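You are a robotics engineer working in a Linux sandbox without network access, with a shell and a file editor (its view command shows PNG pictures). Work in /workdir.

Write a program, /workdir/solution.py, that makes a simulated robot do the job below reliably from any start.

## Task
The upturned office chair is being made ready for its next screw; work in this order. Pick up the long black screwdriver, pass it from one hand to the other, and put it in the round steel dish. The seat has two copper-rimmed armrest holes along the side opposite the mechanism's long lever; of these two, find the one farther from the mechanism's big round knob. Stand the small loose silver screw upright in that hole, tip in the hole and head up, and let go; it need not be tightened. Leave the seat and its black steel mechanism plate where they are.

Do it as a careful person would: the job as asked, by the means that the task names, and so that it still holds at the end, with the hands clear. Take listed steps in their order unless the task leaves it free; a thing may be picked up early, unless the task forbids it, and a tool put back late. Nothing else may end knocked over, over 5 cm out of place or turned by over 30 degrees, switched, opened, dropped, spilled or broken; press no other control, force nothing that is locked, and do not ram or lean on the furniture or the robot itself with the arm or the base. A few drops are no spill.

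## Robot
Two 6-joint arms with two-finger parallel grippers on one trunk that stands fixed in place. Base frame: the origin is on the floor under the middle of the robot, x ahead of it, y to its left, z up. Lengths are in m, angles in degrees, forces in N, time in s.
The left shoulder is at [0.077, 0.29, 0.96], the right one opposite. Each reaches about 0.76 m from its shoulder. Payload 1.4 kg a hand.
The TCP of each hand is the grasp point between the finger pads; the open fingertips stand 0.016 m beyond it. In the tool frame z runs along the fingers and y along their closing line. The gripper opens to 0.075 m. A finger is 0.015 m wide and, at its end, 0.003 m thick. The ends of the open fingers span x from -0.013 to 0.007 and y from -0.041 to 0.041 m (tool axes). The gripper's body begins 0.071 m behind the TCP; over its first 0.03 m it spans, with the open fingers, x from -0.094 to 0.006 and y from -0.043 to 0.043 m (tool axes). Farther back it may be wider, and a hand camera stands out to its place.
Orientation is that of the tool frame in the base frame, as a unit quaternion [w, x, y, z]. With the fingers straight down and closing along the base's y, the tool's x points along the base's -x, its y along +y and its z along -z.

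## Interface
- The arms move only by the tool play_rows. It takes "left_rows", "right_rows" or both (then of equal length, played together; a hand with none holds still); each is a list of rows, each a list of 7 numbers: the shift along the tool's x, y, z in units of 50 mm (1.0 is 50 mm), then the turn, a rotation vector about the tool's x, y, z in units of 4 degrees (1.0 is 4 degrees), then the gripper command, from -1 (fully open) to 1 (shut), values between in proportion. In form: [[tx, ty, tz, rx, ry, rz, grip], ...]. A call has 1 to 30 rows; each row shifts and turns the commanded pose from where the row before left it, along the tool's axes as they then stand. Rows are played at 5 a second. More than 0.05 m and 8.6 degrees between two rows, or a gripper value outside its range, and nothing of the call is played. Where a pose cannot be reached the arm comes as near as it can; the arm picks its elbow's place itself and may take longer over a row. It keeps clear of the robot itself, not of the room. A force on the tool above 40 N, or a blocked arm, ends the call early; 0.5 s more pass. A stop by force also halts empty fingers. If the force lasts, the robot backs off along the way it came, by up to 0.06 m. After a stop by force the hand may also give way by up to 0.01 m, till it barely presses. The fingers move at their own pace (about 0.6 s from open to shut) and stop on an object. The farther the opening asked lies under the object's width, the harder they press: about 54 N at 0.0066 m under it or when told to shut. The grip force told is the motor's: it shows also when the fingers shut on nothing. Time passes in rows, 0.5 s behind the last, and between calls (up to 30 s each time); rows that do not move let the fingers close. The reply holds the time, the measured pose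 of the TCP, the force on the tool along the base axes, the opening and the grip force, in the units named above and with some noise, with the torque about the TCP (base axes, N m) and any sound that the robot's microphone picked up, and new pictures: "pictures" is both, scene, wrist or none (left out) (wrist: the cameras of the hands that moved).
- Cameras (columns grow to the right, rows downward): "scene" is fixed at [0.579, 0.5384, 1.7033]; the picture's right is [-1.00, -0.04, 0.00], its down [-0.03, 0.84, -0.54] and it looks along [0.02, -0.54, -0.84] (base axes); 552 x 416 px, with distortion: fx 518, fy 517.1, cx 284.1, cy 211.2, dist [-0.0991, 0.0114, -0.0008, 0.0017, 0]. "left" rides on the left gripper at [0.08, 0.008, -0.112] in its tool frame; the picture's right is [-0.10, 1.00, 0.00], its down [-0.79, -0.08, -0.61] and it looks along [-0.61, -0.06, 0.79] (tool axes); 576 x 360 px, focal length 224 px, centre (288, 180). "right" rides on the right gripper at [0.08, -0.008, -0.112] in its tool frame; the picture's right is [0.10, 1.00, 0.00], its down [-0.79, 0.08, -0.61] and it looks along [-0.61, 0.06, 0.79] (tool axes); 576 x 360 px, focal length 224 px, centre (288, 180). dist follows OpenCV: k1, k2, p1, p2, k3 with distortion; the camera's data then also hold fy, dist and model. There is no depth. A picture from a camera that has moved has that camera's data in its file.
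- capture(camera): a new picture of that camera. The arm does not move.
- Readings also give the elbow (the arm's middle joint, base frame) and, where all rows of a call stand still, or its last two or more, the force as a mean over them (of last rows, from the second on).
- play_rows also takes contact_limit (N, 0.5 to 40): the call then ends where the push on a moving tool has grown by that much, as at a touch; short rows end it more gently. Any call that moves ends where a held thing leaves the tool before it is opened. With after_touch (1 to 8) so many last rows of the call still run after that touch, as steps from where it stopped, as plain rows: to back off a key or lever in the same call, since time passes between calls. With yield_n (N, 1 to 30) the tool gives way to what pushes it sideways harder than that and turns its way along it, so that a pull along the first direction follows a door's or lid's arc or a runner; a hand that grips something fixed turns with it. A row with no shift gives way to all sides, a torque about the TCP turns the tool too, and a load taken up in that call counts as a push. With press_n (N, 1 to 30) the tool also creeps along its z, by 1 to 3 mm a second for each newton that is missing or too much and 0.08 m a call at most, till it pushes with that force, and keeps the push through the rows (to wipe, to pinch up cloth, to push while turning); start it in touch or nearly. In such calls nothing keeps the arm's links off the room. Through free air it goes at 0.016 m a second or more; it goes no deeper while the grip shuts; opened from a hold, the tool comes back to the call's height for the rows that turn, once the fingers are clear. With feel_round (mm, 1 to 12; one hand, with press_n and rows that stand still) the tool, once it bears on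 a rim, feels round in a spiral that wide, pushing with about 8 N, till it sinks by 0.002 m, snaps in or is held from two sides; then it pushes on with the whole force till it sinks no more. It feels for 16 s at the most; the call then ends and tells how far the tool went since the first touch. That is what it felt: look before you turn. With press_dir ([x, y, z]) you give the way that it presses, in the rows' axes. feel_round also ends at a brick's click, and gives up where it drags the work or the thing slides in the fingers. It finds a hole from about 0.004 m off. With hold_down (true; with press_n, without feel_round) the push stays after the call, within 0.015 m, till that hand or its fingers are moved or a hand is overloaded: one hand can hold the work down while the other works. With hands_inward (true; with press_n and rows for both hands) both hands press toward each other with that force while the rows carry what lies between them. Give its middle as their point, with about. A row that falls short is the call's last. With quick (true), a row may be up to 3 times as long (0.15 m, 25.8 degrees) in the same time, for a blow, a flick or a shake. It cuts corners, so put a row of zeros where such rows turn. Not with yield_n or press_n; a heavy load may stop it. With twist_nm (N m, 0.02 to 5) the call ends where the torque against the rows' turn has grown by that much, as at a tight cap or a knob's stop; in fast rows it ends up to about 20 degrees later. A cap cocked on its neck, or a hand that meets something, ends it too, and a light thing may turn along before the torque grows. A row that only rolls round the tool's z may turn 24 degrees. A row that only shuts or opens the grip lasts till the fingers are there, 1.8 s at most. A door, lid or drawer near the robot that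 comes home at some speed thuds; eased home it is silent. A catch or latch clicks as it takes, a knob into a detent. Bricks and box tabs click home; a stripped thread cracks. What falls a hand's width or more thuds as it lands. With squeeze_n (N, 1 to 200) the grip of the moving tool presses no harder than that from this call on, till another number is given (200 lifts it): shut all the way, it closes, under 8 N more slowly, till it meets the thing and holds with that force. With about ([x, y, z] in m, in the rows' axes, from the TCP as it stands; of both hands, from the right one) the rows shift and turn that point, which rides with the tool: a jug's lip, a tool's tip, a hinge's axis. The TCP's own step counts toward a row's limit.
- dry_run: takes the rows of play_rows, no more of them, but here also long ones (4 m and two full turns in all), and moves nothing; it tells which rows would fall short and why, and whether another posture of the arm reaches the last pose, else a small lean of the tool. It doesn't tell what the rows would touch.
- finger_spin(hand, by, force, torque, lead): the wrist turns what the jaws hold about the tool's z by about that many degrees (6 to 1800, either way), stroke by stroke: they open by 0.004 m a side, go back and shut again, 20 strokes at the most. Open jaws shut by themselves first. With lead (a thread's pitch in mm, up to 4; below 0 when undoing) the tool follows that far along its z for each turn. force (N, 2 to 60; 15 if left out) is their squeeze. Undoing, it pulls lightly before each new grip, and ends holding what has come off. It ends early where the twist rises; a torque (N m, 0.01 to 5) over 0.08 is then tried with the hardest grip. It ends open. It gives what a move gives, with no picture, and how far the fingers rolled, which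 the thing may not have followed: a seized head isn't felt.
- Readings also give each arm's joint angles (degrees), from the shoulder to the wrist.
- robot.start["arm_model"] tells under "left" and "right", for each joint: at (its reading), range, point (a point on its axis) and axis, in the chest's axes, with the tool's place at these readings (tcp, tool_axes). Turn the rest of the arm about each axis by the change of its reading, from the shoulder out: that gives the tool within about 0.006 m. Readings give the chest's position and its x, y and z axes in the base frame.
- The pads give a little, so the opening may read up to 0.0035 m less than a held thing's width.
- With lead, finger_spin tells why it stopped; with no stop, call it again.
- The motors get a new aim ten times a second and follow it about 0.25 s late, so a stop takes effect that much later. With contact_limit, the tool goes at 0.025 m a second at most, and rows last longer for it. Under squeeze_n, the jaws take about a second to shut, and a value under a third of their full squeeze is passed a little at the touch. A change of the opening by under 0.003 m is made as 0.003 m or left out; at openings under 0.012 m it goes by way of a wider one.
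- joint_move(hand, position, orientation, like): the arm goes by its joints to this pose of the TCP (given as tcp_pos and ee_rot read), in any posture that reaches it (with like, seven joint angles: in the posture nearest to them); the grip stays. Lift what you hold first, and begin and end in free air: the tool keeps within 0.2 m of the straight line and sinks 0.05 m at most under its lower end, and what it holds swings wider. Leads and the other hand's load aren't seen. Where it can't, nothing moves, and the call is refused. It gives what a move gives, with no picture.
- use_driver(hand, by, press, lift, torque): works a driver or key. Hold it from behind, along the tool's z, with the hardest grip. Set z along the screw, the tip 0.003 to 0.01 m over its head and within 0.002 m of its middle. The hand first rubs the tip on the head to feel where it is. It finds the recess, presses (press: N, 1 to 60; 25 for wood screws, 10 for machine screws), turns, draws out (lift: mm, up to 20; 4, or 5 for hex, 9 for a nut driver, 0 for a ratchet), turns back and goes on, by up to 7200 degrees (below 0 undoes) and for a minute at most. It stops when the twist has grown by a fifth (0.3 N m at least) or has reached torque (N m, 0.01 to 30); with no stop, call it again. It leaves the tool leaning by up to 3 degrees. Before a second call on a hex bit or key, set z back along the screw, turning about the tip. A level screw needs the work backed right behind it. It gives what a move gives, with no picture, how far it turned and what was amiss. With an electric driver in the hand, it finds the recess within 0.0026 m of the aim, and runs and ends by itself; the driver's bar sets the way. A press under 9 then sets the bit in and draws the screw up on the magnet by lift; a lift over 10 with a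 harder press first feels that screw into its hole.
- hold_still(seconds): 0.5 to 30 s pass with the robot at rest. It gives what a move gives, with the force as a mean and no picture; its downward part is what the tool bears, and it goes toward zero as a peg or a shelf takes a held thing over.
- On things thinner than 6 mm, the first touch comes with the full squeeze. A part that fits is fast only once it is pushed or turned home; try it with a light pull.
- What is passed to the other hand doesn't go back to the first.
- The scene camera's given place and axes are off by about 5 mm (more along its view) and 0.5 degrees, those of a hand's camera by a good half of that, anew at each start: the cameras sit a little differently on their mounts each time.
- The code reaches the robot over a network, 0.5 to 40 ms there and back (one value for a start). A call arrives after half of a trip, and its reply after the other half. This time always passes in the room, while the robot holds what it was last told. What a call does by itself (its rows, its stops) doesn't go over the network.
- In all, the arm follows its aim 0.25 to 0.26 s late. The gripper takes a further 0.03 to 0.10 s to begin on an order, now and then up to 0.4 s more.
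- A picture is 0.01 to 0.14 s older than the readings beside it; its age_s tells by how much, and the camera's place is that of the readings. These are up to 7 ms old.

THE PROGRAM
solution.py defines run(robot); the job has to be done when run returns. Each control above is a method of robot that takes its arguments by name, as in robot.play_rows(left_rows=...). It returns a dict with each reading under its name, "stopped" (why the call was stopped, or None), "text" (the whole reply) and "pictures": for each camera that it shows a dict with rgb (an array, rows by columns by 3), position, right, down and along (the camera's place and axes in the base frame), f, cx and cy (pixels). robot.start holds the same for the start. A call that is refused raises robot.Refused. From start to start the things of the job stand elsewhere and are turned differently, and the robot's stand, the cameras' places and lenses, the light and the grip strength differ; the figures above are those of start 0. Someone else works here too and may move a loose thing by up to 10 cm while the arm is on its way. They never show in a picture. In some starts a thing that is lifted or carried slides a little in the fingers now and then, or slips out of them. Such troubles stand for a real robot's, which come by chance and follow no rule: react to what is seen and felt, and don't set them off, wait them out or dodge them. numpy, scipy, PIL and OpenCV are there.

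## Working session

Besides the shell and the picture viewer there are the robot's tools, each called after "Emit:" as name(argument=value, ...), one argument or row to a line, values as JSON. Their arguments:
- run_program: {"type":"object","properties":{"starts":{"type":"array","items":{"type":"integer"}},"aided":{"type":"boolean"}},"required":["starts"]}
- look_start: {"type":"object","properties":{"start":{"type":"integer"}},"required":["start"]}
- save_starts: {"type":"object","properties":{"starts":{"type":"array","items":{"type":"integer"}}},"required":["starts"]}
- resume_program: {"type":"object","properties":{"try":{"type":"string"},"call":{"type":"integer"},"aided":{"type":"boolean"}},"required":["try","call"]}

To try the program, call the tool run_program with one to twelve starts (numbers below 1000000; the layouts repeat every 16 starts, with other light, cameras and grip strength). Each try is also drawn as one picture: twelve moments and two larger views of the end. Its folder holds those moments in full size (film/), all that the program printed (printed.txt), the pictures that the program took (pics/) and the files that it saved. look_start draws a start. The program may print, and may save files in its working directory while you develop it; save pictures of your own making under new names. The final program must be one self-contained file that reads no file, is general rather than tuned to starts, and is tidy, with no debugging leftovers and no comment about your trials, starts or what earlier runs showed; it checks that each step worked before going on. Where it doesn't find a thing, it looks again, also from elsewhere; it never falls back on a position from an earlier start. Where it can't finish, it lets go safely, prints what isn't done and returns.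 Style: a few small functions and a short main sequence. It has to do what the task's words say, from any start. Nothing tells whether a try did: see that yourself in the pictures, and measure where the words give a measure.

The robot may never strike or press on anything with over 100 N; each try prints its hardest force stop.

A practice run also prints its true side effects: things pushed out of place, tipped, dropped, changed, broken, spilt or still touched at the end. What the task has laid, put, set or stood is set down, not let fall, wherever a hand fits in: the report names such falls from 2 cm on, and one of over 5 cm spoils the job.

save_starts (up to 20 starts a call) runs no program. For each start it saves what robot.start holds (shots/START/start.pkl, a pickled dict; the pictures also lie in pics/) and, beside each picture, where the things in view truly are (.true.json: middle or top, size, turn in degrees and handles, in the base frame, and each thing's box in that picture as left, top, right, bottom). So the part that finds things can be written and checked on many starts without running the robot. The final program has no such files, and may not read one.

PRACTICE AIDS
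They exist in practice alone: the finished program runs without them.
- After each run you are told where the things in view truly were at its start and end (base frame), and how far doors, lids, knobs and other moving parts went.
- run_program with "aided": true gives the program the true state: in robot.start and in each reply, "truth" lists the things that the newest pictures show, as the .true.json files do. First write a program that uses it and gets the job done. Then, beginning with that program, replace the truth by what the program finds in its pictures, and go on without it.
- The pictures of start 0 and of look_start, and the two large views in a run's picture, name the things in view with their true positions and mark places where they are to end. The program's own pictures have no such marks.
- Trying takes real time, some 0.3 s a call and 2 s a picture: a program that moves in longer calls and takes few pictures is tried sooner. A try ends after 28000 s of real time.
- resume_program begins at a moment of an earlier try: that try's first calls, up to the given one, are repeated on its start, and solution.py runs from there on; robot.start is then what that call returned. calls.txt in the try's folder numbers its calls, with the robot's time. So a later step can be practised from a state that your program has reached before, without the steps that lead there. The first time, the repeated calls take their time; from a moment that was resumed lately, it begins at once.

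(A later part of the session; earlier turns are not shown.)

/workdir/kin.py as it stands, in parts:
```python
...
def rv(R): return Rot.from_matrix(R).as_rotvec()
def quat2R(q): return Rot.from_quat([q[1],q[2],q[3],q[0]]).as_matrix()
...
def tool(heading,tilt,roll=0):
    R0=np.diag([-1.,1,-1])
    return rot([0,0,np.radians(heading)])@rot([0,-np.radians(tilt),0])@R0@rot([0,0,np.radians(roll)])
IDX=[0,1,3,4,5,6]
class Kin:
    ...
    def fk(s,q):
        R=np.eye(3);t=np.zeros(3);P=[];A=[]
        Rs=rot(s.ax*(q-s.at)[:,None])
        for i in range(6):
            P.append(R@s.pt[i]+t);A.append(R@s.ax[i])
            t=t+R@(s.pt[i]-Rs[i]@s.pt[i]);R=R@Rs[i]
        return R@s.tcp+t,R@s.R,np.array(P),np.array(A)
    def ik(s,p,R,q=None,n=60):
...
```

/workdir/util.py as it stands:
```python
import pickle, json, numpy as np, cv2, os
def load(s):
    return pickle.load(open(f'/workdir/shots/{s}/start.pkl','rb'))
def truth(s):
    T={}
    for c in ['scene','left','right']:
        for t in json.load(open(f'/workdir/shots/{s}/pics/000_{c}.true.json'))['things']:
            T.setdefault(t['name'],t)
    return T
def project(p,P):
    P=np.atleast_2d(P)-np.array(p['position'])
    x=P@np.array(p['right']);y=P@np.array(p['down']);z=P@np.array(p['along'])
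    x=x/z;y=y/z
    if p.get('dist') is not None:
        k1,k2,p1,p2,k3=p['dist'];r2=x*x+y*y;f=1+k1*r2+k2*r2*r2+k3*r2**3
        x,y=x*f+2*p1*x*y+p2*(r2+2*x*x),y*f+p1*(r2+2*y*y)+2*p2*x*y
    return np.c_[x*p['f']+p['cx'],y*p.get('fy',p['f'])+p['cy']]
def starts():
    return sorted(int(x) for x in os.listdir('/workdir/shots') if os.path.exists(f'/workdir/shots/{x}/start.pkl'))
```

```bash
cd /workdir; ls runs/002_start0 runs/002_start0/pics; cut -c1-330 runs/002_start0/printed.txt | grep -v "^left_\|^chest"
```

```text
runs/002_start0:
calls.txt
film
film.png
log.pkl
pics
printed.txt
solution.py

runs/002_start0/pics:
000_left.json
000_left.png
000_right.json
000_right.png
000_scene.json
000_scene.png
004_right.json
004_right.png
004_scene.json
004_scene.png
005_right.json
005_right.png
005_scene.json
005_scene.png
008_right.json
008_right.png
008_scene.json
008_scene.png
009_right.json
009_right.png
009_scene.json
009_scene.png
010_right.json
010_right.png
010_scene.json
010_scene.png
068_right.json
068_right.png
068_scene.json
068_scene.png
069_left.json
069_left.png
069_scene.json
069_scene.png
070_left.json
070_left.png
070_scene.json
070_scene.png
/workdir/runs/002_start0 ['.link', 'solution.py', 'printed.txt', 'pics'] True 3.13.15 (main, Aug  5 2026, 12:25:43) [GCC 15.3.0]
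['Refused', 'start']
1  right t 1.1 cmd [ 0.2727 -0.4483  1.0075] err mm [ 0.1  0.  -0.1] deg [0. 0. 0.] F [0.1, 0.5, -0.4] q [-30.1, 5.3, 0.0, 92.7, 81.7, 89.9, -30.1] w 0.075 None
t: 1.1
right_tcp_pos: [0.2728, -0.4483, 1.0074]
right_ee_rot: [0.003, 0.0, 1.0, -0.001]
right_ft_force: [0.1, 0.5, -0.4]
right_mean force: [0.03, 0.08, 0.26]
right_ft_torque: [0.0, -0.04, -0.03]
right_grip_width: 0.075
right_grasp_force: 0.0
right_joint angles: [-30.1, 5.3, 0.0, 92.7, 81.7, 89.9, -30.1]
right_elbow: [0.098, -0.3221, 1.223]
right joints allow a turn about the tool's z of: [160.0, -90.0]
dict_keys(['stopped', 'text', 't', 'left_tcp_pos', 'left_ee_rot', 'left_ft_force', 'left_mean force', 'left_ft_torque', 'left_grip_width', 'left_grasp_force', 'left_joint angles', 'left_elbow', 'right_tcp_pos', 'right_ee_rot', 'right_ft_force', 'right_mean force', 'right_ft_torque', 'right_grip_width', 'right_grasp_force', 'righ
2  right t 2.3 cmd [ 0.2727 -0.4483  1.0075] err mm [ 0.1  0.  -0.1] deg [0. 0. 0.] F [0.5, 0.1, -0.4] q [-30.1, 5.3, 0.0, 92.7, 81.7, 89.9, -30.1] w 0.075 None
3  right t 3.4 cmd [ 0.2727 -0.4483  1.0075] err mm [ 0.1  0.  -0.1] deg [0. 0. 0.] F [-0.6, 0.0, -0.4] q [-30.1, 5.3, 0.0, 92.7, 81.7, 89.9, -30.1] w 0.075 None
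4  right t 5.3 cmd [ 0.36 -0.42  0.93] err mm [-1.7 -0.5 -0.3] deg [-0.22  0.63 -0.05] F [2.2, -1.7, 0.8] q [-24.0, 0.2, 0.0, 116.4, 40.8, 80.5, -22.1] w 0.075 None
5  right t 8.2 cmd [ 0.493 -0.18   0.92 ] err mm [-0.5 -0.9  2.4] deg [ 0.41 -0.52 -0.01] F [-4.3, -0.7, -0.9] q [15.7, 21.7, 0.0, 94.4, 33.4, 91.6, 3.2] w 0.075 None
6  right t 9.4 cmd [ 0.493 -0.18   0.92 ] err mm [-0.5 -0.9  2.5] deg [ 0.41 -0.52 -0.01] F [-2.6, -1.5, -0.6] q [15.7, 21.7, 0.0, 94.3, 33.4, 91.6, 3.2] w 0.075 None
7  right t 10.5 cmd [ 0.493 -0.18   0.92 ] err mm [-0.4 -0.9  2.5] deg [ 0.41 -0.52 -0.01] F [-3.7, -1.7, -1.9] q [15.7, 21.7, 0.0, 94.3, 33.4, 91.6, 3.3] w 0.075 None
8  right t 12.4 cmd [ 0.623 -0.18   0.92 ] err mm [ 3.2  0.7 12.2] deg [ 0.18 -1.97 -0.36] F [-14.8, -2.7, -3.0] q [12.1, 58.2, 0.0, 31.8, 58.1, 90.5, 0.3] w 0.075 None
9  right t 14.1 cmd [ 0.6   -0.082  0.9  ] err mm [ 0.2 -1.6  2.5] deg [ 0.26 -0.29 -0.46] F [3.3, 1.7, 1.4] q [21.8, 60.8, 0.0, 33.1, 55.9, 90.1, 0.3] w 0.075 None
10  right t 15.3 cmd [ 0.6   -0.082  0.87 ] err mm [-1.2 -2.3 -8.4] deg [-0.37  1.04 -0.44] F [12.3, 4.3, 0.5] q [21.8, 60.9, 0.0, 41.7, 48.5, 90.1, 0.2] w 0.075 None
t: 15.3
right_tcp_pos: [0.5988, -0.0843, 0.8616]
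right_ee_rot: [0.245, -0.181, 0.951, 0.047]
right_ft_force: [12.3, 4.3, 0.5]
right_mean force: [12.25, 4.99, 0.26]
right_ft_torque: [-0.03, 0.06, -0.05]
right_grip_width: 0.075
right_grasp_force: 0.0
right_joint angles: [21.8, 60.9, 0.0, 41.7, 48.5, 90.1, 0.2]
right_elbow: [0.293, -0.207, 1.088]
right joints allow a turn about the tool's z of: [120.0, -120.0]
11  right t 16.4 cmd [ 0.6   -0.081  0.87 ] err mm [ -2.8  -3.3 -10.8] deg [-0.45  1.28 -0.34] F [-0.8, -1.0, -1.6] q [21.9, 60.6, 0.0, 42.7, 48.1, 90.1, 0.2] w 0.075 None
12  right t 17.5 cmd [ 0.6  -0.08  0.87] err mm [-2.2 -3.2 -8.7] deg [-0.4   1.03 -0.33] F [-1.4, -1.8, -1.0] q [22.0, 60.6, 0.0, 42.4, 48.0, 90.1, 0.2] w 0.075 None
13  right t 18.6 cmd [ 0.6   -0.079  0.87 ] err mm [-1.  -2.7 -5.4] deg [-0.23  0.58 -0.19] F [-3.4, -2.6, -0.5] q [22.1, 60.5, 0.0, 42.0, 48.1, 90.1, 0.2] w 0.075 None
14  right t 19.8 cmd [ 0.6   -0.078  0.87 ] err mm [ 0.2 -2.  -1.7] deg [-0.06  0.13 -0.06] F [-4.7, -2.4, -1.1] q [22.2, 60.4, 0.0, 41.4, 48.3, 90.1, 0.2] w 0.075 None
15  right t 20.9 cmd [ 0.6   -0.077  0.87 ] err mm [ 0.9 -1.9  0. ] deg [ 0.12 -0.2  -0.02] F [-4.5, -3.0, -1.1] q [22.2, 60.4, 0.0, 41.2, 48.2, 90.1, 0.2] w 0.075 None
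16  right t 22.0 cmd [ 0.6   -0.076  0.87 ] err mm [ 0.9 -2.8  0. ] deg [ 0.12 -0.2  -0.02] F [-5.0, -2.6, -1.5] q [22.3, 60.4, 0.0, 41.2, 48.2, 90.1, 0.2] w 0.075 None
17  right t 23.1 cmd [ 0.6   -0.075  0.87 ] err mm [ 0.7 -2.2  1.2] deg [ 0.12 -0.34  0.1 ] F [-4.0, -3.3, -0.4] q [22.4, 60.4, 0.0, 41.0, 48.3, 90.1, 0.3] w 0.075 None
18  right t 24.2 cmd [ 0.6   -0.074  0.87 ] err mm [ 0.5 -1.5  3. ] deg [ 0.22 -0.32  0.13] F [-6.9, -3.3, -1.5] q [22.6, 60.3, 0.0, 40.7, 48.5, 90.2, 0.4] w 0.075 None
19  right t 25.3 cmd [ 0.6   -0.075  0.87 ] err mm [ 0.9 -0.7  3.2] deg [ 0.22 -0.32  0.13] F [0.8, 0.3, 0.2] q [22.5, 60.4, 0.0, 40.4, 48.7, 90.1, 0.4] w 0.075 None
20  right t 26.5 cmd [ 0.6   -0.076  0.87 ] err mm [0.8 0.3 3.1] deg [ 0.22 -0.32  0.13] F [0.4, 0.3, 0.7] q [22.5, 60.4, 0.0, 40.5, 48.7, 90.1, 0.4] w 0.075 None
21  right t 27.6 cmd [ 0.6   -0.077  0.87 ] err mm [1.  0.4 3.5] deg [ 0.25 -0.32  0.02] F [1.6, 0.4, 0.5] q [22.4, 60.5, 0.0, 40.4, 48.7, 90.1, 0.4] w 0.075 None
22  right t 28.7 cmd [ 0.6   -0.078  0.87 ] err mm [-1.5 -0.7 -3.2] deg [-0.15  0.45  0.07] F [0.5, 0.2, -0.4] q [22.4, 60.6, 0.0, 41.4, 48.5, 90.1, 0.4] w 0.075 None
23  right t 29.8 cmd [ 0.6   -0.079  0.87 ] err mm [-1.6 -0.2 -4.4] deg [-0.15  0.6  -0.05] F [6.3, 3.0, 1.6] q [22.3, 60.6, 0.0, 41.5, 48.4, 90.1, 0.3] w 0.075 None
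24  right t 30.9 cmd [ 0.6  -0.08  0.87] err mm [-2.5  0.3 -6.8] deg [-0.21  0.92 -0.04] F [6.7, 2.2, 0.0] q [22.3, 60.7, 0.0, 41.9, 48.3, 90.1, 0.3] w 0.075 None
25  right t 32.0 cmd [ 0.6   -0.081  0.87 ] err mm [-2.4  0.9 -6.7] deg [-0.21  0.92 -0.04] F [6.8, 4.2, 0.0] q [22.2, 60.7, 0.0, 41.9, 48.3, 90.1, 0.3] w 0.075 None
26  right t 33.2 cmd [ 0.6   -0.082  0.87 ] err mm [-2.5  0.8 -8.2] deg [-0.35  1.04 -0.08] F [7.2, 3.5, 0.3] q [22.2, 60.7, 0.0, 42.2, 48.2, 90.1, 0.3] w 0.075 None
27  right t 34.3 cmd [ 0.601 -0.082  0.87 ] err mm [-3.5  0.7 -8.3] deg [-0.35  1.04 -0.08] F [4.1, 1.3, 0.5] q [22.2, 60.6, 0.0, 42.3, 48.1, 90.1, 0.3] w 0.075 None
28  right t 35.4 cmd [ 0.602 -0.082  0.87 ] err mm [-1.6  1.4 -0.6] deg [ 0.08  0.16 -0.14] F [-4.3, -1.7, -1.5] q [22.1, 60.4, 0.0, 41.3, 48.4, 90.1, 0.2] w 0.075 None
29  right t 36.5 cmd [ 0.603 -0.082  0.87 ] err mm [-1.1  1.5  2.4] deg [ 0.17 -0.3  -0.14] F [-6.3, -2.6, -1.0] q [22.1, 60.3, 0.0, 40.9, 48.5, 90.1, 0.2] w 0.075 None
30  right t 37.6 cmd [ 0.604 -0.082  0.87 ] err mm [0.5 2.4 6.6] deg [ 0.31 -0.9  -0.23] F [-7.4, -2.8, -0.6] q [22.0, 60.6, 0.0, 39.5, 49.0, 90.1, 0.2] w 0.075 None
31  right t 38.7 cmd [ 0.605 -0.082  0.87 ] err mm [-0.5  2.4  6.6] deg [ 0.31 -0.9  -0.23] F [-8.3, -3.1, -0.2] q [22.0, 60.7, 0.0, 39.5, 49.0, 90.1, 0.2] w 0.075 None
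32  right t 39.9 cmd [ 0.606 -0.082  0.87 ] err mm [-0.6  1.7  5.6] deg [ 0.29 -0.76 -0.25] F [-8.8, -2.6, -1.5] q [21.9, 61.1, 0.0, 38.8, 49.3, 90.1, 0.1] w 0.075 None
33  right t 41.0 cmd [ 0.607 -0.082  0.87 ] err mm [-0.6  1.9  5.7] deg [ 0.29 -0.76 -0.25] F [-8.6, -3.3, -1.0] q [21.9, 61.5, 0.0, 38.0, 49.7, 90.1, 0.1] w 0.075 None
34  right t 42.1 cmd [ 0.608 -0.082  0.87 ] err mm [-0.1  2.2  6.2] deg [ 0.29 -0.76 -0.25] F [-8.6, -3.0, -0.3] q [21.9, 62.3, 0.0, 36.4, 50.5, 90.0, 0.1] w 0.075 None
35  right t 43.2 cmd [ 0.607 -0.082  0.87 ] err mm [0.6 2.4 7.7] deg [ 0.31 -0.9  -0.23] F [-8.7, -2.2, -0.7] q [21.9, 62.2, 0.0, 36.2, 50.7, 90.0, 0.1] w 0.075 None
36  right t 44.3 cmd [ 0.606 -0.082  0.87 ] err mm [-0.3  1.6  1.4] deg [ 0.02 -0.11 -0.15] F [3.9, 2.0, 1.9] q [21.9, 62.6, 0.0, 36.6, 50.7, 90.1, 0.1] w 0.075 None
37  right t 45.5 cmd [ 0.605 -0.082  0.87 ] err mm [-1.7  0.8 -4.3] deg [-0.25  0.69 -0.19] F [5.1, 2.2, 0.4] q [21.9, 62.8, 0.0, 37.4, 50.6, 90.1, 0.1] w 0.075 None
38  right t 46.6 cmd [ 0.604 -0.082  0.87 ] err mm [-2.5 -0.1 -9.3] deg [-0.45  1.13 -0.21] F [6.1, 3.9, 0.2] q [21.9, 62.7, 0.0, 38.5, 50.0, 90.1, 0.1] w 0.075 None
39  right t 47.7 cmd [ 0.603 -0.082  0.87 ] err mm [-2.1 -0.1 -9.7] deg [-0.48  1.13 -0.11] F [6.8, 2.8, -0.5] q [22.0, 62.4, 0.0, 39.2, 49.7, 90.1, 0.1] w 0.075 None
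40  right t 48.8 cmd [ 0.602 -0.082  0.87 ] err mm [-1.8 -0.3 -9.5] deg [-0.5   1.24 -0.1 ] F [8.0, 2.9, 0.8] q [22.0, 62.1, 0.0, 39.7, 49.5, 90.1, 0.1] w 0.075 None
41  right t 49.9 cmd [ 0.601 -0.082  0.87 ] err mm [-2.3 -0.9 -9.2] deg [-0.5   1.24 -0.1 ] F [8.8, 4.3, 0.5] q [22.0, 61.3, 0.0, 41.1, 48.9, 90.1, 0.1] w 0.075 None
42  right t 51.0 cmd [ 0.6   -0.082  0.87 ] err mm [-2.2 -0.6 -9. ] deg [-0.5   1.24 -0.1 ] F [8.4, 4.1, -0.2] q [22.0, 61.1, 0.0, 41.5, 48.7, 90.1, 0.1] w 0.075 None
43  right t 52.1 cmd [ 0.6   -0.082  0.871] err mm [ -2.4  -0.7 -10. ] deg [-0.5   1.24 -0.1 ] F [2.9, 1.5, -1.0] q [22.0, 61.0, 0.0, 41.7, 48.7, 90.1, 0.1] w 0.075 None
44  right t 53.3 cmd [ 0.6   -0.082  0.872] err mm [ -2.4  -0.7 -10.8] deg [-0.5   1.24 -0.1 ] F [2.2, 1.0, -1.7] q [22.0, 60.9, 0.0, 41.7, 48.6, 90.1, 0.1] w 0.075 None
45  right t 54.4 cmd [ 0.6   -0.082  0.873] err mm [ -2.1  -0.7 -11.3] deg [-0.48  1.13 -0.11] F [-1.3, -0.4, -1.9] q [22.0, 60.9, 0.0, 41.7, 48.6, 90.1, 0.1] w 0.075 None
46  right t 55.5 cmd [ 0.6   -0.082  0.874] err mm [-1.9 -0.4 -8.6] deg [-0.3   0.79 -0.07] F [-2.1, -0.7, -2.1] q [22.0, 60.7, 0.0, 41.2, 49.0, 90.1, 0.1] w 0.075 None
47  right t 56.6 cmd [ 0.6   -0.082  0.875] err mm [-0.9 -0.2 -7. ] deg [-0.28  0.68 -0.08] F [-2.7, -1.1, -2.1] q [22.0, 60.7, 0.0, 40.9, 49.1, 90.1, 0.1] w 0.075 None
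48  right t 57.7 cmd [ 0.6   -0.082  0.876] err mm [-0.8 -0.6 -7.7] deg [-0.28  0.68 -0.08] F [3.0, 1.0, -2.1] q [22.0, 60.7, 0.0, 40.7, 49.3, 90.1, 0.1] w 0.075 None
49  right t 58.9 cmd [ 0.6   -0.082  0.877] err mm [-1.3 -0.7 -8. ] deg [-0.3   0.79 -0.07] F [0.6, 1.0, -0.6] q [22.0, 60.6, 0.0, 40.7, 49.5, 90.1, 0.1] w 0.075 None
50  right t 60.0 cmd [ 0.6   -0.082  0.878] err mm [-0.9 -0.7 -5.3] deg [-0.26  0.58 -0.08] F [-3.2, -1.9, -2.4] q [22.0, 60.5, 0.0, 40.2, 49.9, 90.1, 0.1] w 0.075 None
51  right t 61.1 cmd [ 0.6   -0.082  0.877] err mm [-0.6 -0.7 -4.3] deg [-0.26  0.58 -0.08] F [4.5, 2.2, -0.1] q [22.0, 60.6, 0.0, 40.0, 50.0, 90.0, 0.1] w 0.075 None
52  right t 62.2 cmd [ 0.6   -0.082  0.876] err mm [-0.7 -0.5 -4.2] deg [-0.28  0.68 -0.08] F [6.6, 2.4, 0.2] q [22.0, 60.7, 0.0, 40.1, 49.9, 90.0, 0.1] w 0.075 None
53  right t 63.3 cmd [ 0.6   -0.082  0.875] err mm [-1.3 -0.9 -6.2] deg [-0.3   0.79 -0.07] F [5.9, 2.5, 0.3] q [22.0, 60.7, 0.0, 40.5, 49.7, 90.0, 0.1] w 0.075 None
54  right t 64.4 cmd [ 0.6   -0.082  0.874] err mm [-1.4 -1.1 -5.9] deg [-0.38  0.78 -0.21] F [5.9, 2.6, 0.8] q [21.9, 60.8, 0.0, 40.6, 49.6, 90.0, 0.1] w 0.075 None
55  right t 65.5 cmd [ 0.6   -0.082  0.873] err mm [-1.3 -0.6 -6.1] deg [-0.3   0.79 -0.07] F [7.2, 2.6, 0.6] q [22.0, 60.7, 0.0, 40.9, 49.2, 90.0, 0.1] w 0.075 None
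56  right t 66.7 cmd [ 0.6   -0.082  0.872] err mm [-1.1 -0.8 -5.1] deg [-0.28  0.68 -0.08] F [5.9, 2.0, 0.8] q [21.9, 60.7, 0.0, 41.0, 49.1, 90.0, 0.1] w 0.075 None
57  right t 67.8 cmd [ 0.6   -0.082  0.871] err mm [-2.  -0.7 -7.7] deg [-0.46  1.02 -0.11] F [8.6, 2.9, 0.8] q [22.0, 60.8, 0.0, 41.6, 48.7, 90.1, 0.1] w 0.075 None
58  right t 68.9 cmd [ 0.6   -0.082  0.87 ] err mm [-2.1 -1.2 -9.3] deg [-0.48  1.13 -0.11] F [4.0, 1.1, -1.1] q [22.0, 60.8, 0.0, 42.1, 48.3, 90.0, 0.1] w 0.075 None
59  right t 71.0 cmd [ 0.6   -0.082  0.87 ] err mm [ 0.2  0.5 -7.2] deg [-0.42  0.96 -0.23] F [6.6, 3.2, -0.4] q [22.1, 42.6, 0.0, 84.6, 3.8, 90.2, 0.2] w 0.0115 None
60  left t 73.2 cmd [0.36 0.2  0.93] err mm [ 1.6 -0.8 -2.1] deg [0.24 0.44 0.09] F [2.3, -1.8, 0.3] q [18.4, -1.4, 0.0, 118.8, 38.2, 89.5, -1.5] w 0.075 None
61  left t 75.7 cmd [0.543 0.07  0.92 ] err mm [-0.2  1.6  3.2] deg [-0.17 -0.21  0.69] F [-6.3, 3.5, -1.8] q [24.8, 37.4, 0.0, 72.1, 35.3, 87.4, -3.7] w 0.075 None
{'stopped': None, 'text': 'right hand would fall short: row 1 (row 1: the arm is stretched; short by 0.257 m and 0.0 degrees; no clear posture reaches the last pose from here)', 'right hand would fall short': 'row 1 (row 1: the arm is stretched; short by 0.257 m and 0.0 degrees; no clear posture reaches the last pose from here)'
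```

```bash
cd /workdir; cat > mont.py <<'E'
import sys,cv2,numpy as np
# usage: mont.py out cols scale files...
out,cols,sc=sys.argv[1],int(sys.argv[2]),float(sys.argv[3]);ims=[]
for f in sys.argv[4:]:
    im=cv2.imread(f);im=(255*(im/255.)**0.75).astype(np.uint8)
    c=np.zeros((416,576,3),np.uint8) if any('scene' in g for g in sys.argv[4:]) else np.zeros((360,576,3),np.uint8)
    c[:im.shape[0],:im.shape[1]]=im
    c=cv2.resize(c,None,fx=sc,fy=sc,interpolation=cv2.INTER_CUBIC)
    cv2.putText(c,f.split('/')[-1][:-4],(3,16),0,0.55,(0,255,255),1);ims.append(c)
while len(ims)%cols: ims.append(np.zeros_like(ims[0]))
cv2.imwrite(out,np.vstack([np.hstack(ims[i:i+cols]) for i in range(0,len(ims),cols)]))
E
cd runs/002_start0/pics; python3 ../../../mont.py /workdir/viz/a.png 3 1 005_right.png 008_right.png 009_right.png 010_right.png 068_right.png 070_left.png 010_scene.png 068_scene.png 070_scene.png
```

```text
(no output)
```

View /workdir/viz/a.png

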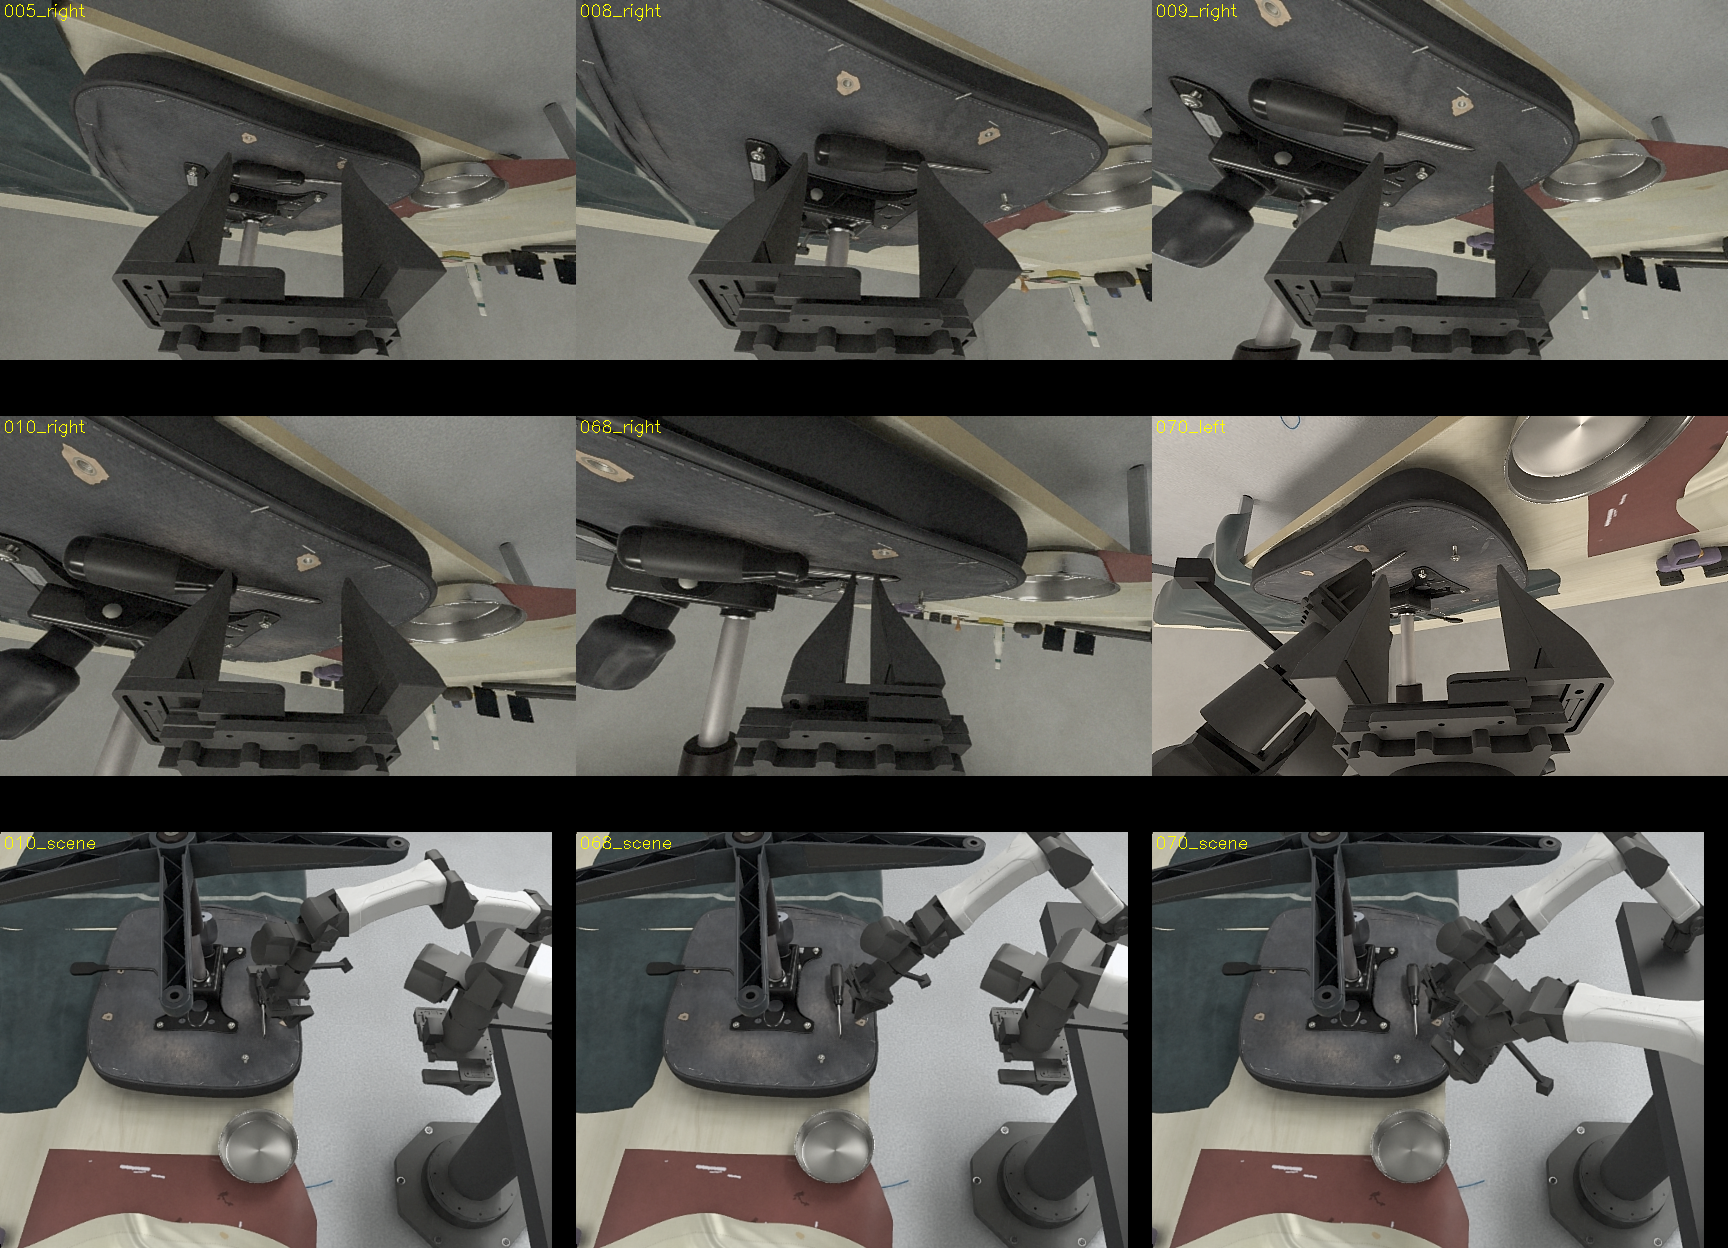

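```bash
cd /workdir; python3 -c "
from util import *
from kin import *
np.set_printoptions(precision=2,suppress=True,linewidth=200,floatmode='fixed')
L=pickle.load(open('runs/002_start0/log.pkl','rb'))
k=Kin(L[0]['o']['arm_model']['right'])
for i,l in enumerate(L[1:60],1):
    if i in (2,3,6,7) or 44<i<50 or 51<i<57: continue
    o=l['o'];qm=np.radians(np.array(o['right_joint angles'])[IDX])
    qc,e=k.ik(l['p'],l['R'],qm)
    p,R,P,A=k.fk(qm);J=np.vstack([np.cross(A,p-P).T,A.T])
    tau=J.T@np.r_[o.get('right_mean force',o['right_ft_force']),o['right_ft_torque']]
    print(i,'cmd',np.degrees(qc)[:4],'err',np.degrees(qm-qc),'tau',tau[:4],'fk',np.round((p-o['right_tcp_pos'])*1000,1))
"
```

```text
1 cmd [-30.06   5.22  92.83  81.60] err [-0.04  0.08 -0.13  0.10 -0.03 -0.04] tau [-0.01 -0.10 -0.09 -0.02] fk [-0.10 -0.20  0.30]
4 cmd [-24.00   0.08 116.66  40.20] err [-0.00  0.12 -0.26  0.60  0.40 -0.13] tau [-0.37 -0.25 -1.08 -0.76] fk [ 0.10 -0.20  0.40]
5 cmd [15.88 22.50 93.57 34.00] err [-0.18 -0.80  0.83 -0.60 -0.34 -0.16] tau [-0.21  0.51  1.66  1.17] fk [-0.50  0.10 -0.40]
8 cmd [12.03 59.67 31.07 59.26] err [ 0.07 -1.47  0.73 -1.16  0.48  0.27] tau [0.17 1.44 2.55 2.71] fk [ 0.20 -0.50 -0.30]
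9 cmd [21.98 61.49 32.20 56.32] err [-0.18 -0.69  0.90 -0.42  0.11  0.31] tau [-0.10 -0.86 -1.08 -0.95] fk [ 0.00 -0.40 -0.30]
10 cmd [21.98 59.82 42.26 47.93] err [-0.18  1.08 -0.56  0.57  0.11  0.21] tau [ 0.00 -1.38 -3.02 -3.02] fk [ 0.20 -0.20  0.30]
11 cmd [22.08 59.98 41.95 48.07] err [-0.18  0.62  0.75  0.03  0.06  0.13] tau [-0.30  1.64  1.40  0.77] fk [-0.30  0.00  0.40]
12 cmd [22.18 60.16 41.61 48.23] err [-0.18  0.44  0.79 -0.23  0.01  0.04] tau [-0.09  1.26  1.23  0.79] fk [0.20 0.40 0.10]
13 cmd [22.28 60.34 41.28 48.40] err [-0.18  0.16  0.72 -0.30 -0.04 -0.04] tau [-0.39  1.68  2.01  1.54] fk [-0.10  0.40 -0.00]
14 cmd [22.37 60.52 40.93 48.56] err [-0.17 -0.12  0.47 -0.26 -0.09 -0.13] tau [-0.30  1.67  2.14  1.72] fk [-0.10  0.30  0.50]
15 cmd [22.47 60.70 40.58 48.73] err [-0.27 -0.30  0.62 -0.53 -0.14 -0.21] tau [-0.21  1.29  1.74  1.43] fk [ 0.30 -0.40  0.10]
16 cmd [22.57 60.88 40.23 48.89] err [-0.27 -0.48  0.97 -0.69 -0.19 -0.30] tau [-0.22  1.18  1.53  1.24] fk [-0.10  0.50  0.10]
17 cmd [22.67 61.07 39.86 49.07] err [-0.27 -0.67  1.14 -0.77 -0.23 -0.28] tau [-0.21  0.48  0.83  0.77] fk [-0.00  0.00 -0.10]
18 cmd [22.77 61.27 39.49 49.25] err [-0.17 -0.97  1.21 -0.75 -0.18 -0.27] tau [-0.04  1.22  1.99  1.81] fk [-0.00  0.20  0.60]
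19 cmd [22.67 61.07 39.87 49.07] err [-0.17 -0.67  0.53 -0.37 -0.23 -0.18] tau [-0.06 -0.92 -1.04 -0.79] fk [ 0.00 -0.20  0.80]
20 cmd [22.57 60.88 40.23 48.90] err [-0.07 -0.48  0.27 -0.20 -0.19 -0.10] tau [-0.08 -0.59 -0.47 -0.24] fk [-0.20 -0.40  0.40]
21 cmd [22.47 60.70 40.58 48.73] err [-0.07 -0.20 -0.18 -0.03 -0.14 -0.01] tau [-0.07 -0.79 -0.83 -0.58] fk [ 0.20 -0.30 -0.40]
22 cmd [22.37 60.52 40.93 48.56] err [ 0.03  0.08  0.47 -0.06 -0.09  0.07] tau [-0.06 -0.38 -0.87 -0.88] fk [-0.30  0.60 -0.30]
23 cmd [22.28 60.34 41.27 48.40] err [ 0.02  0.26  0.23  0.00 -0.04  0.06] tau [ 0.19 -1.20 -2.03 -1.86] fk [0.20 0.10 0.50]
24 cmd [22.18 60.16 41.61 48.24] err [0.12 0.54 0.29 0.06 0.01 0.14] tau [ 0.00 -1.33 -2.30 -2.12] fk [-0.10  0.10 -0.30]
25 cmd [22.08 59.99 41.94 48.08] err [ 0.12  0.71 -0.04  0.22  0.06  0.23] tau [ 0.31 -0.95 -1.83 -1.75] fk [ 0.20 -0.50 -0.40]
26 cmd [21.98 59.82 42.27 47.93] err [ 0.22  0.88 -0.07  0.27  0.11  0.31] tau [ 0.45 -1.13 -2.18 -2.07] fk [-0.40  0.30 -0.50]
27 cmd [21.94 60.24 41.46 48.31] err [ 0.26  0.36  0.84 -0.21  0.13  0.35] tau [ 0.11  0.12 -0.31 -0.46] fk [-0.30  0.50  0.20]
28 cmd [21.90 60.68 40.62 48.71] err [ 0.20 -0.28  0.68 -0.31  0.15  0.28] tau [0.27 1.73 2.27 1.86] fk [ 0.00 -0.10 -0.20]
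29 cmd [21.86 61.13 39.75 49.13] err [ 0.24 -0.83  1.15 -0.63  0.17  0.32] tau [0.41 1.48 2.19 1.90] fk [-0.30  0.30 -0.00]
30 cmd [21.82 61.60 38.85 49.56] err [ 0.18 -1.00  0.65 -0.56  0.19  0.35] tau [0.30 1.44 2.55 2.43] fk [ 0.10 -0.50  0.30]
31 cmd [21.78 62.08 37.92 50.00] err [ 0.22 -1.38  1.58 -1.00  0.21  0.39] tau [0.51 1.14 2.05 1.97] fk [ 0.00 -0.50 -0.70]
32 cmd [21.74 62.58 36.96 50.47] err [ 0.16 -1.48  1.84 -1.17  0.23  0.32] tau [0.19 1.64 2.62 2.42] fk [ 0.30 -0.60  0.00]
33 cmd [21.70 63.10 35.95 50.95] err [ 0.20 -1.60  2.05 -1.25  0.25  0.35] tau [0.25 1.62 2.69 2.56] fk [-0.00 -0.50  0.10]
34 cmd [21.67 63.65 34.89 51.46] err [ 0.23 -1.35  1.51 -0.96  0.17  0.39] tau [0.29 1.62 2.80 2.76] fk [-0.30  0.00 -0.20]
35 cmd [21.70 63.10 35.96 50.95] err [ 0.20 -0.90  0.24 -0.25  0.15  0.35] tau [0.18 1.49 2.58 2.56] fk [ 0.10 -0.10  0.20]
36 cmd [21.74 62.59 36.95 50.47] err [ 0.16  0.01 -0.35  0.23  0.23  0.32] tau [ 0.12 -1.10 -1.45 -1.25] fk [ 0.20 -0.40  0.20]
37 cmd [21.78 62.09 37.91 50.01] err [ 0.12  0.71 -0.51  0.59  0.21  0.29] tau [-0.02 -1.07 -1.88 -1.84] fk [-0.10 -0.60 -0.60]
38 cmd [21.82 61.60 38.84 49.56] err [ 0.08  1.10 -0.34  0.44  0.19  0.25] tau [-0.04 -0.89 -1.90 -1.97] fk [ 0.20 -0.30 -0.10]
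39 cmd [21.86 61.14 39.74 49.13] err [ 0.14  1.26 -0.54  0.57  0.17  0.22] tau [ 0.20 -0.62 -1.50 -1.60] fk [-0.50  0.20 -0.40]
40 cmd [21.90 60.69 40.60 48.72] err [ 0.10  1.41 -0.90  0.78  0.15  0.18] tau [ 0.11 -1.17 -2.49 -2.54] fk [-0.30  0.20 -0.30]
41 cmd [21.94 60.24 41.45 48.31] err [ 0.06  1.06 -0.35  0.59  0.13  0.15] tau [ 0.03 -1.28 -2.58 -2.53] fk [-0.40  0.20  0.10]
42 cmd [21.98 59.82 42.26 47.93] err [ 0.02  1.28 -0.76  0.77  0.11  0.11] tau [ 0.23 -1.23 -2.57 -2.54] fk [ 0.10 -0.30 -0.20]
43 cmd [21.98 59.83 42.01 48.17] err [ 0.02  1.17 -0.31  0.53  0.11  0.11] tau [ 0.04  0.52  0.05 -0.24] fk [-0.20 -0.40 -0.40]
44 cmd [21.98 59.85 41.75 48.41] err [ 0.02  1.05 -0.05  0.19  0.11  0.11] tau [ 0.03  0.49  0.03 -0.26] fk [ 0.30 -0.20  0.50]
50 cmd [21.98 59.99 40.11 49.90] err [ 0.02  0.51  0.09 -0.00  0.11  0.11] tau [-0.07  1.87  1.96  1.37] fk [-0.10  0.30 -0.20]
51 cmd [21.98 59.96 40.39 49.65] err [ 0.02  0.64 -0.39  0.35  0.01  0.11] tau [ 0.03 -0.49 -0.85 -0.82] fk [-0.30  0.60 -0.20]
57 cmd [21.98 59.83 42.01 48.17] err [ 0.02  0.97 -0.41  0.53  0.11  0.11] tau [ 0.11 -1.17 -2.25 -2.17] fk [ 0.00 -0.10 -0.20]
58 cmd [21.98 59.82 42.26 47.93] err [ 0.02  0.98 -0.16  0.37  0.01  0.11] tau [ 0.03 -0.37 -1.02 -1.06] fk [-0.30  0.50  0.10]
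59 cmd [21.98 41.47 85.55  2.99] err [ 0.12  1.13 -0.95  0.81  0.22  0.21] tau [-0.01 -0.25 -1.94 -1.35] fk [-0.20  0.30  0.30]
```

```bash
cd /workdir; python3 -c "
from util import *
L=pickle.load(open('runs/002_start0/log.pkl','rb'))
T={}
for l in L:
    for t in l['o'].get('truth',[]): T[(t['name'],tuple(t['centre']))]=t
for (n,c),t in T.items():
    if 'screw' in n or 'nut' in n: print(n,np.round(np.array(c)-[0.793,-0.18,0],3),t.get('size'),t.get('foot_top_z'))
ims=[]
for i,h in [(9,'right'),(10,'right'),(59,'right'),(61,'left')]:
    p=L[i]['o']['pictures'][h]
    im=cv2.resize((255*(p['rgb']/255.)**0.75).astype(np.uint8),None,fx=4,fy=4,interpolation=cv2.INTER_CUBIC)
    for P in [(0.6,-0.082,0.82),(0.711,-0.064,0.834),(0.676,0.017,0.841),(0.676,0.017,0.82)]:
        u=(project(p,P)[0]+0.5)*4;cv2.circle(im,tuple(int(x) for x in u),3,(255,0,0),-1)
    ims.append(im[300:860,780:1580])
cv2.imwrite('viz/a.png',np.vstack([np.hstack(ims[:2]),np.hstack(ims[2:])])[:,:,::-1])
"
```

```text
black screwdriver [-0.142  0.05   0.831] [0.186, 0.03, 0.03] [0.808, 0.855]
screw dish [-0.152  0.36   0.772] [0.15, 0.146, 0.042] [0.749, 0.794]
loose screw [-0.117  0.197  0.83 ] [0.013, 0.013, 0.021] [0.82, 0.841]
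leverless-side knob-end plate screw [-0.082 -0.094  0.824] [0.013, 0.013, 0.021] [0.814, 0.834]
leverless-side knobless-end plate screw [-0.082  0.116  0.824] [0.013, 0.013, 0.021] [0.814, 0.834]
lever-side knobless-end plate screw [0.068 0.116 0.818] [0.013, 0.013, 0.021] [0.807, 0.828]
leverless-side knobless-end armrest nut [-0.193  0.098  0.819] [0.008, 0.01, 0.002] [0.818, 0.82]
```

View /workdir/viz/a.png

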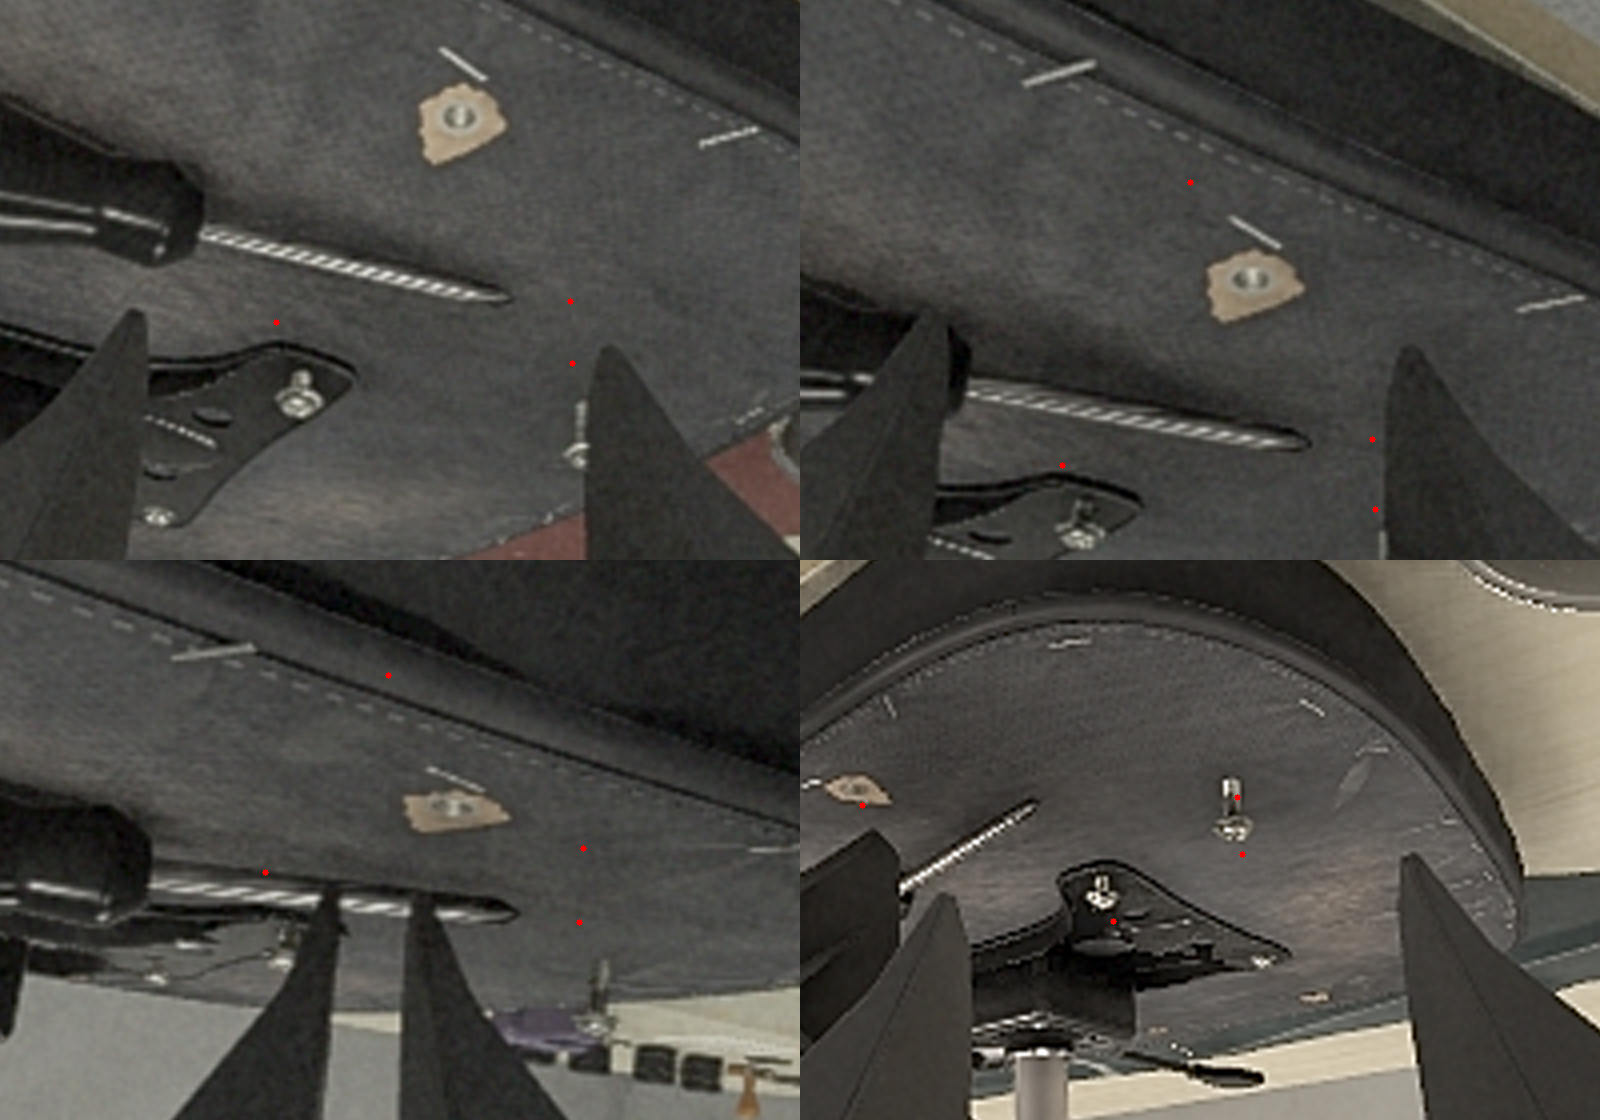

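```bash
cd /workdir; cat > head.py <<'E'
import pickle, os, sys
sys.path.insert(0,'/workdir')
import numpy as np
from kin import *
np.set_printoptions(precision=4,suppress=True,linewidth=200)
LOG=[]
class Arm:
    def __init__(s,robot,h):
        s.r=robot;s.h=h;s.p=np.array(robot.start[h+'_tcp_pos']);s.R=quat2R(robot.start[h+'_ee_rot']);s.g=-1
        s.k=Kin(robot.start['arm_model'][h]);s.q,_=s.k.ik(s.p,s.R)
    def heading(s,p):
        v=np.array(p)-s.k.pt[0];return np.degrees(np.arctan2(v[1],v[0]))
    def play(s,poses,tag='',**kw):
        rows=[]
        for p,R in poses:
            rows.append([float(x) for x in [*(s.R.T@(p-s.p)/0.05),*(np.degrees(rv(s.R.T@R))/4),s.g]]);s.p,s.R=p,R
        for i in range(0,len(rows),30):
            k=dict(kw)
            if i+30<len(rows): k.pop('pictures',None)
            o=s.r.play_rows(**{s.h+'_rows':rows[i:i+30]},**k)
        s.o=o;s.mp=np.array(o[s.h+'_tcp_pos']);s.mR=quat2R(o[s.h+'_ee_rot'])
        s.qm,_=s.k.ik(s.mp,s.mR,np.radians(np.array(o[s.h+'_joint angles'])[IDX]))
        LOG.append(dict(tag=tag,h=s.h,p=s.p,R=s.R,o=o))
        if o['stopped']: print('STOP',len(LOG)-1,tag,o['stopped'])
        return o
    def move(s,p=None,R=None,g=None,step=0.03,ang=6,still=0,**kw):
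        p=s.p if p is None else np.array(p,float);R=s.R if R is None else R
        s.g=s.g if g is None else g
        q,e=s.k.ik(p,R,s.q)
        if e>1e-3: print('unreachable',p,e);return None
        n=int(max(1,np.ceil(1.2*np.linalg.norm(p-s.p)/step),np.ceil(1.2*np.degrees(np.linalg.norm(rv(s.R.T@R)))/ang)))
        poses=[s.k.fk(s.q+(q-s.q)*i/n)[:2] for i in range(1,n+1)]
        s.q=q
        return s.play(poses+poses[-1:]*still,**kw)
    def at(s,p,tilt,roll=0,dh=0,**kw):
        return s.move(p,tool(s.heading(p)+dh,tilt,roll),**kw)
    def err(s): return np.round((s.mp-s.p)*1000,1)
def save():
    pickle.dump(LOG,open('log.pkl','wb'))
E
cat > solution.py <<'E'
import sys; sys.path.insert(0,'/workdir')
from head import *
def run(robot):
    LOG.append(dict(tag='start',o=robot.start))
    T={t['name']:t for t in robot.start['truth']}
    c=np.array(T['chair seat']['centre']);c[2]=0.82
    R=Arm(robot,'right');L=Arm(robot,'left')
    P=dict(still=1,pictures='wrist')
    R.move([R.p[0]+0.03,R.p[1],0.90],tool(0,25))
    L.move([L.p[0]+0.03,L.p[1]+0.08,0.90],tool(0,25))
    R.at(c+[-0.30,0.0,0.09],35,**P)
    R.at(c+[-0.20,-0.05,0.09],35,**P)
    R.at(c+[-0.20,-0.05,0.07],35,roll=45,**P)
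    R.at(c+[-0.19,0.0,0.07],30,roll=90,**P)
    R.at(c+[-0.19,0.05,0.07],30,roll=100,**P)
    R.at(c+[-0.19,0.0,0.07],35,roll=0,**P)
    R.at(c+[-0.19,0.05,0.07],30,roll=-90,**P)
    R.at(c+[-0.19,0.10,0.08],35,roll=-45,**P)
    R.at(c+[-0.17,0.10,0.10],45,**P)
    R.at(c+[-0.15,0.17,0.10],55,**P)
    R.at(c+[-0.19,0.10,0.05],50,**P)
    R.at(c+[-0.22,0.10,0.05],30,**P)
    R.at(c+[-0.30,0.05,0.12],50,**P)
    R.at([0.36,-0.35,0.92],35)
    L.at(c+[-0.30,0.25,0.09],35,**P)
    L.at(c+[-0.20,0.20,0.10],45,**P)
    L.at(c+[-0.15,0.25,0.10],50,dh=-20,**P)
    L.at(c+[-0.20,0.22,0.08],45,dh=-45,**P)
    L.at(c+[-0.22,0.10,0.08],55,**P)
    L.at(c+[-0.25,0.25,0.08],35,roll=60,**P)
    L.at(c+[-0.25,0.25,0.08],35,roll=-60,**P)
    d=np.array(T['screw dish']['centre'])
    L.at(d+[-0.07,0.02,0.15],50,**P)
    L.at(d+[-0.07,0.02,0.08],50,still=1,pictures='both')
    save()
E
```

```text
(no output)
```

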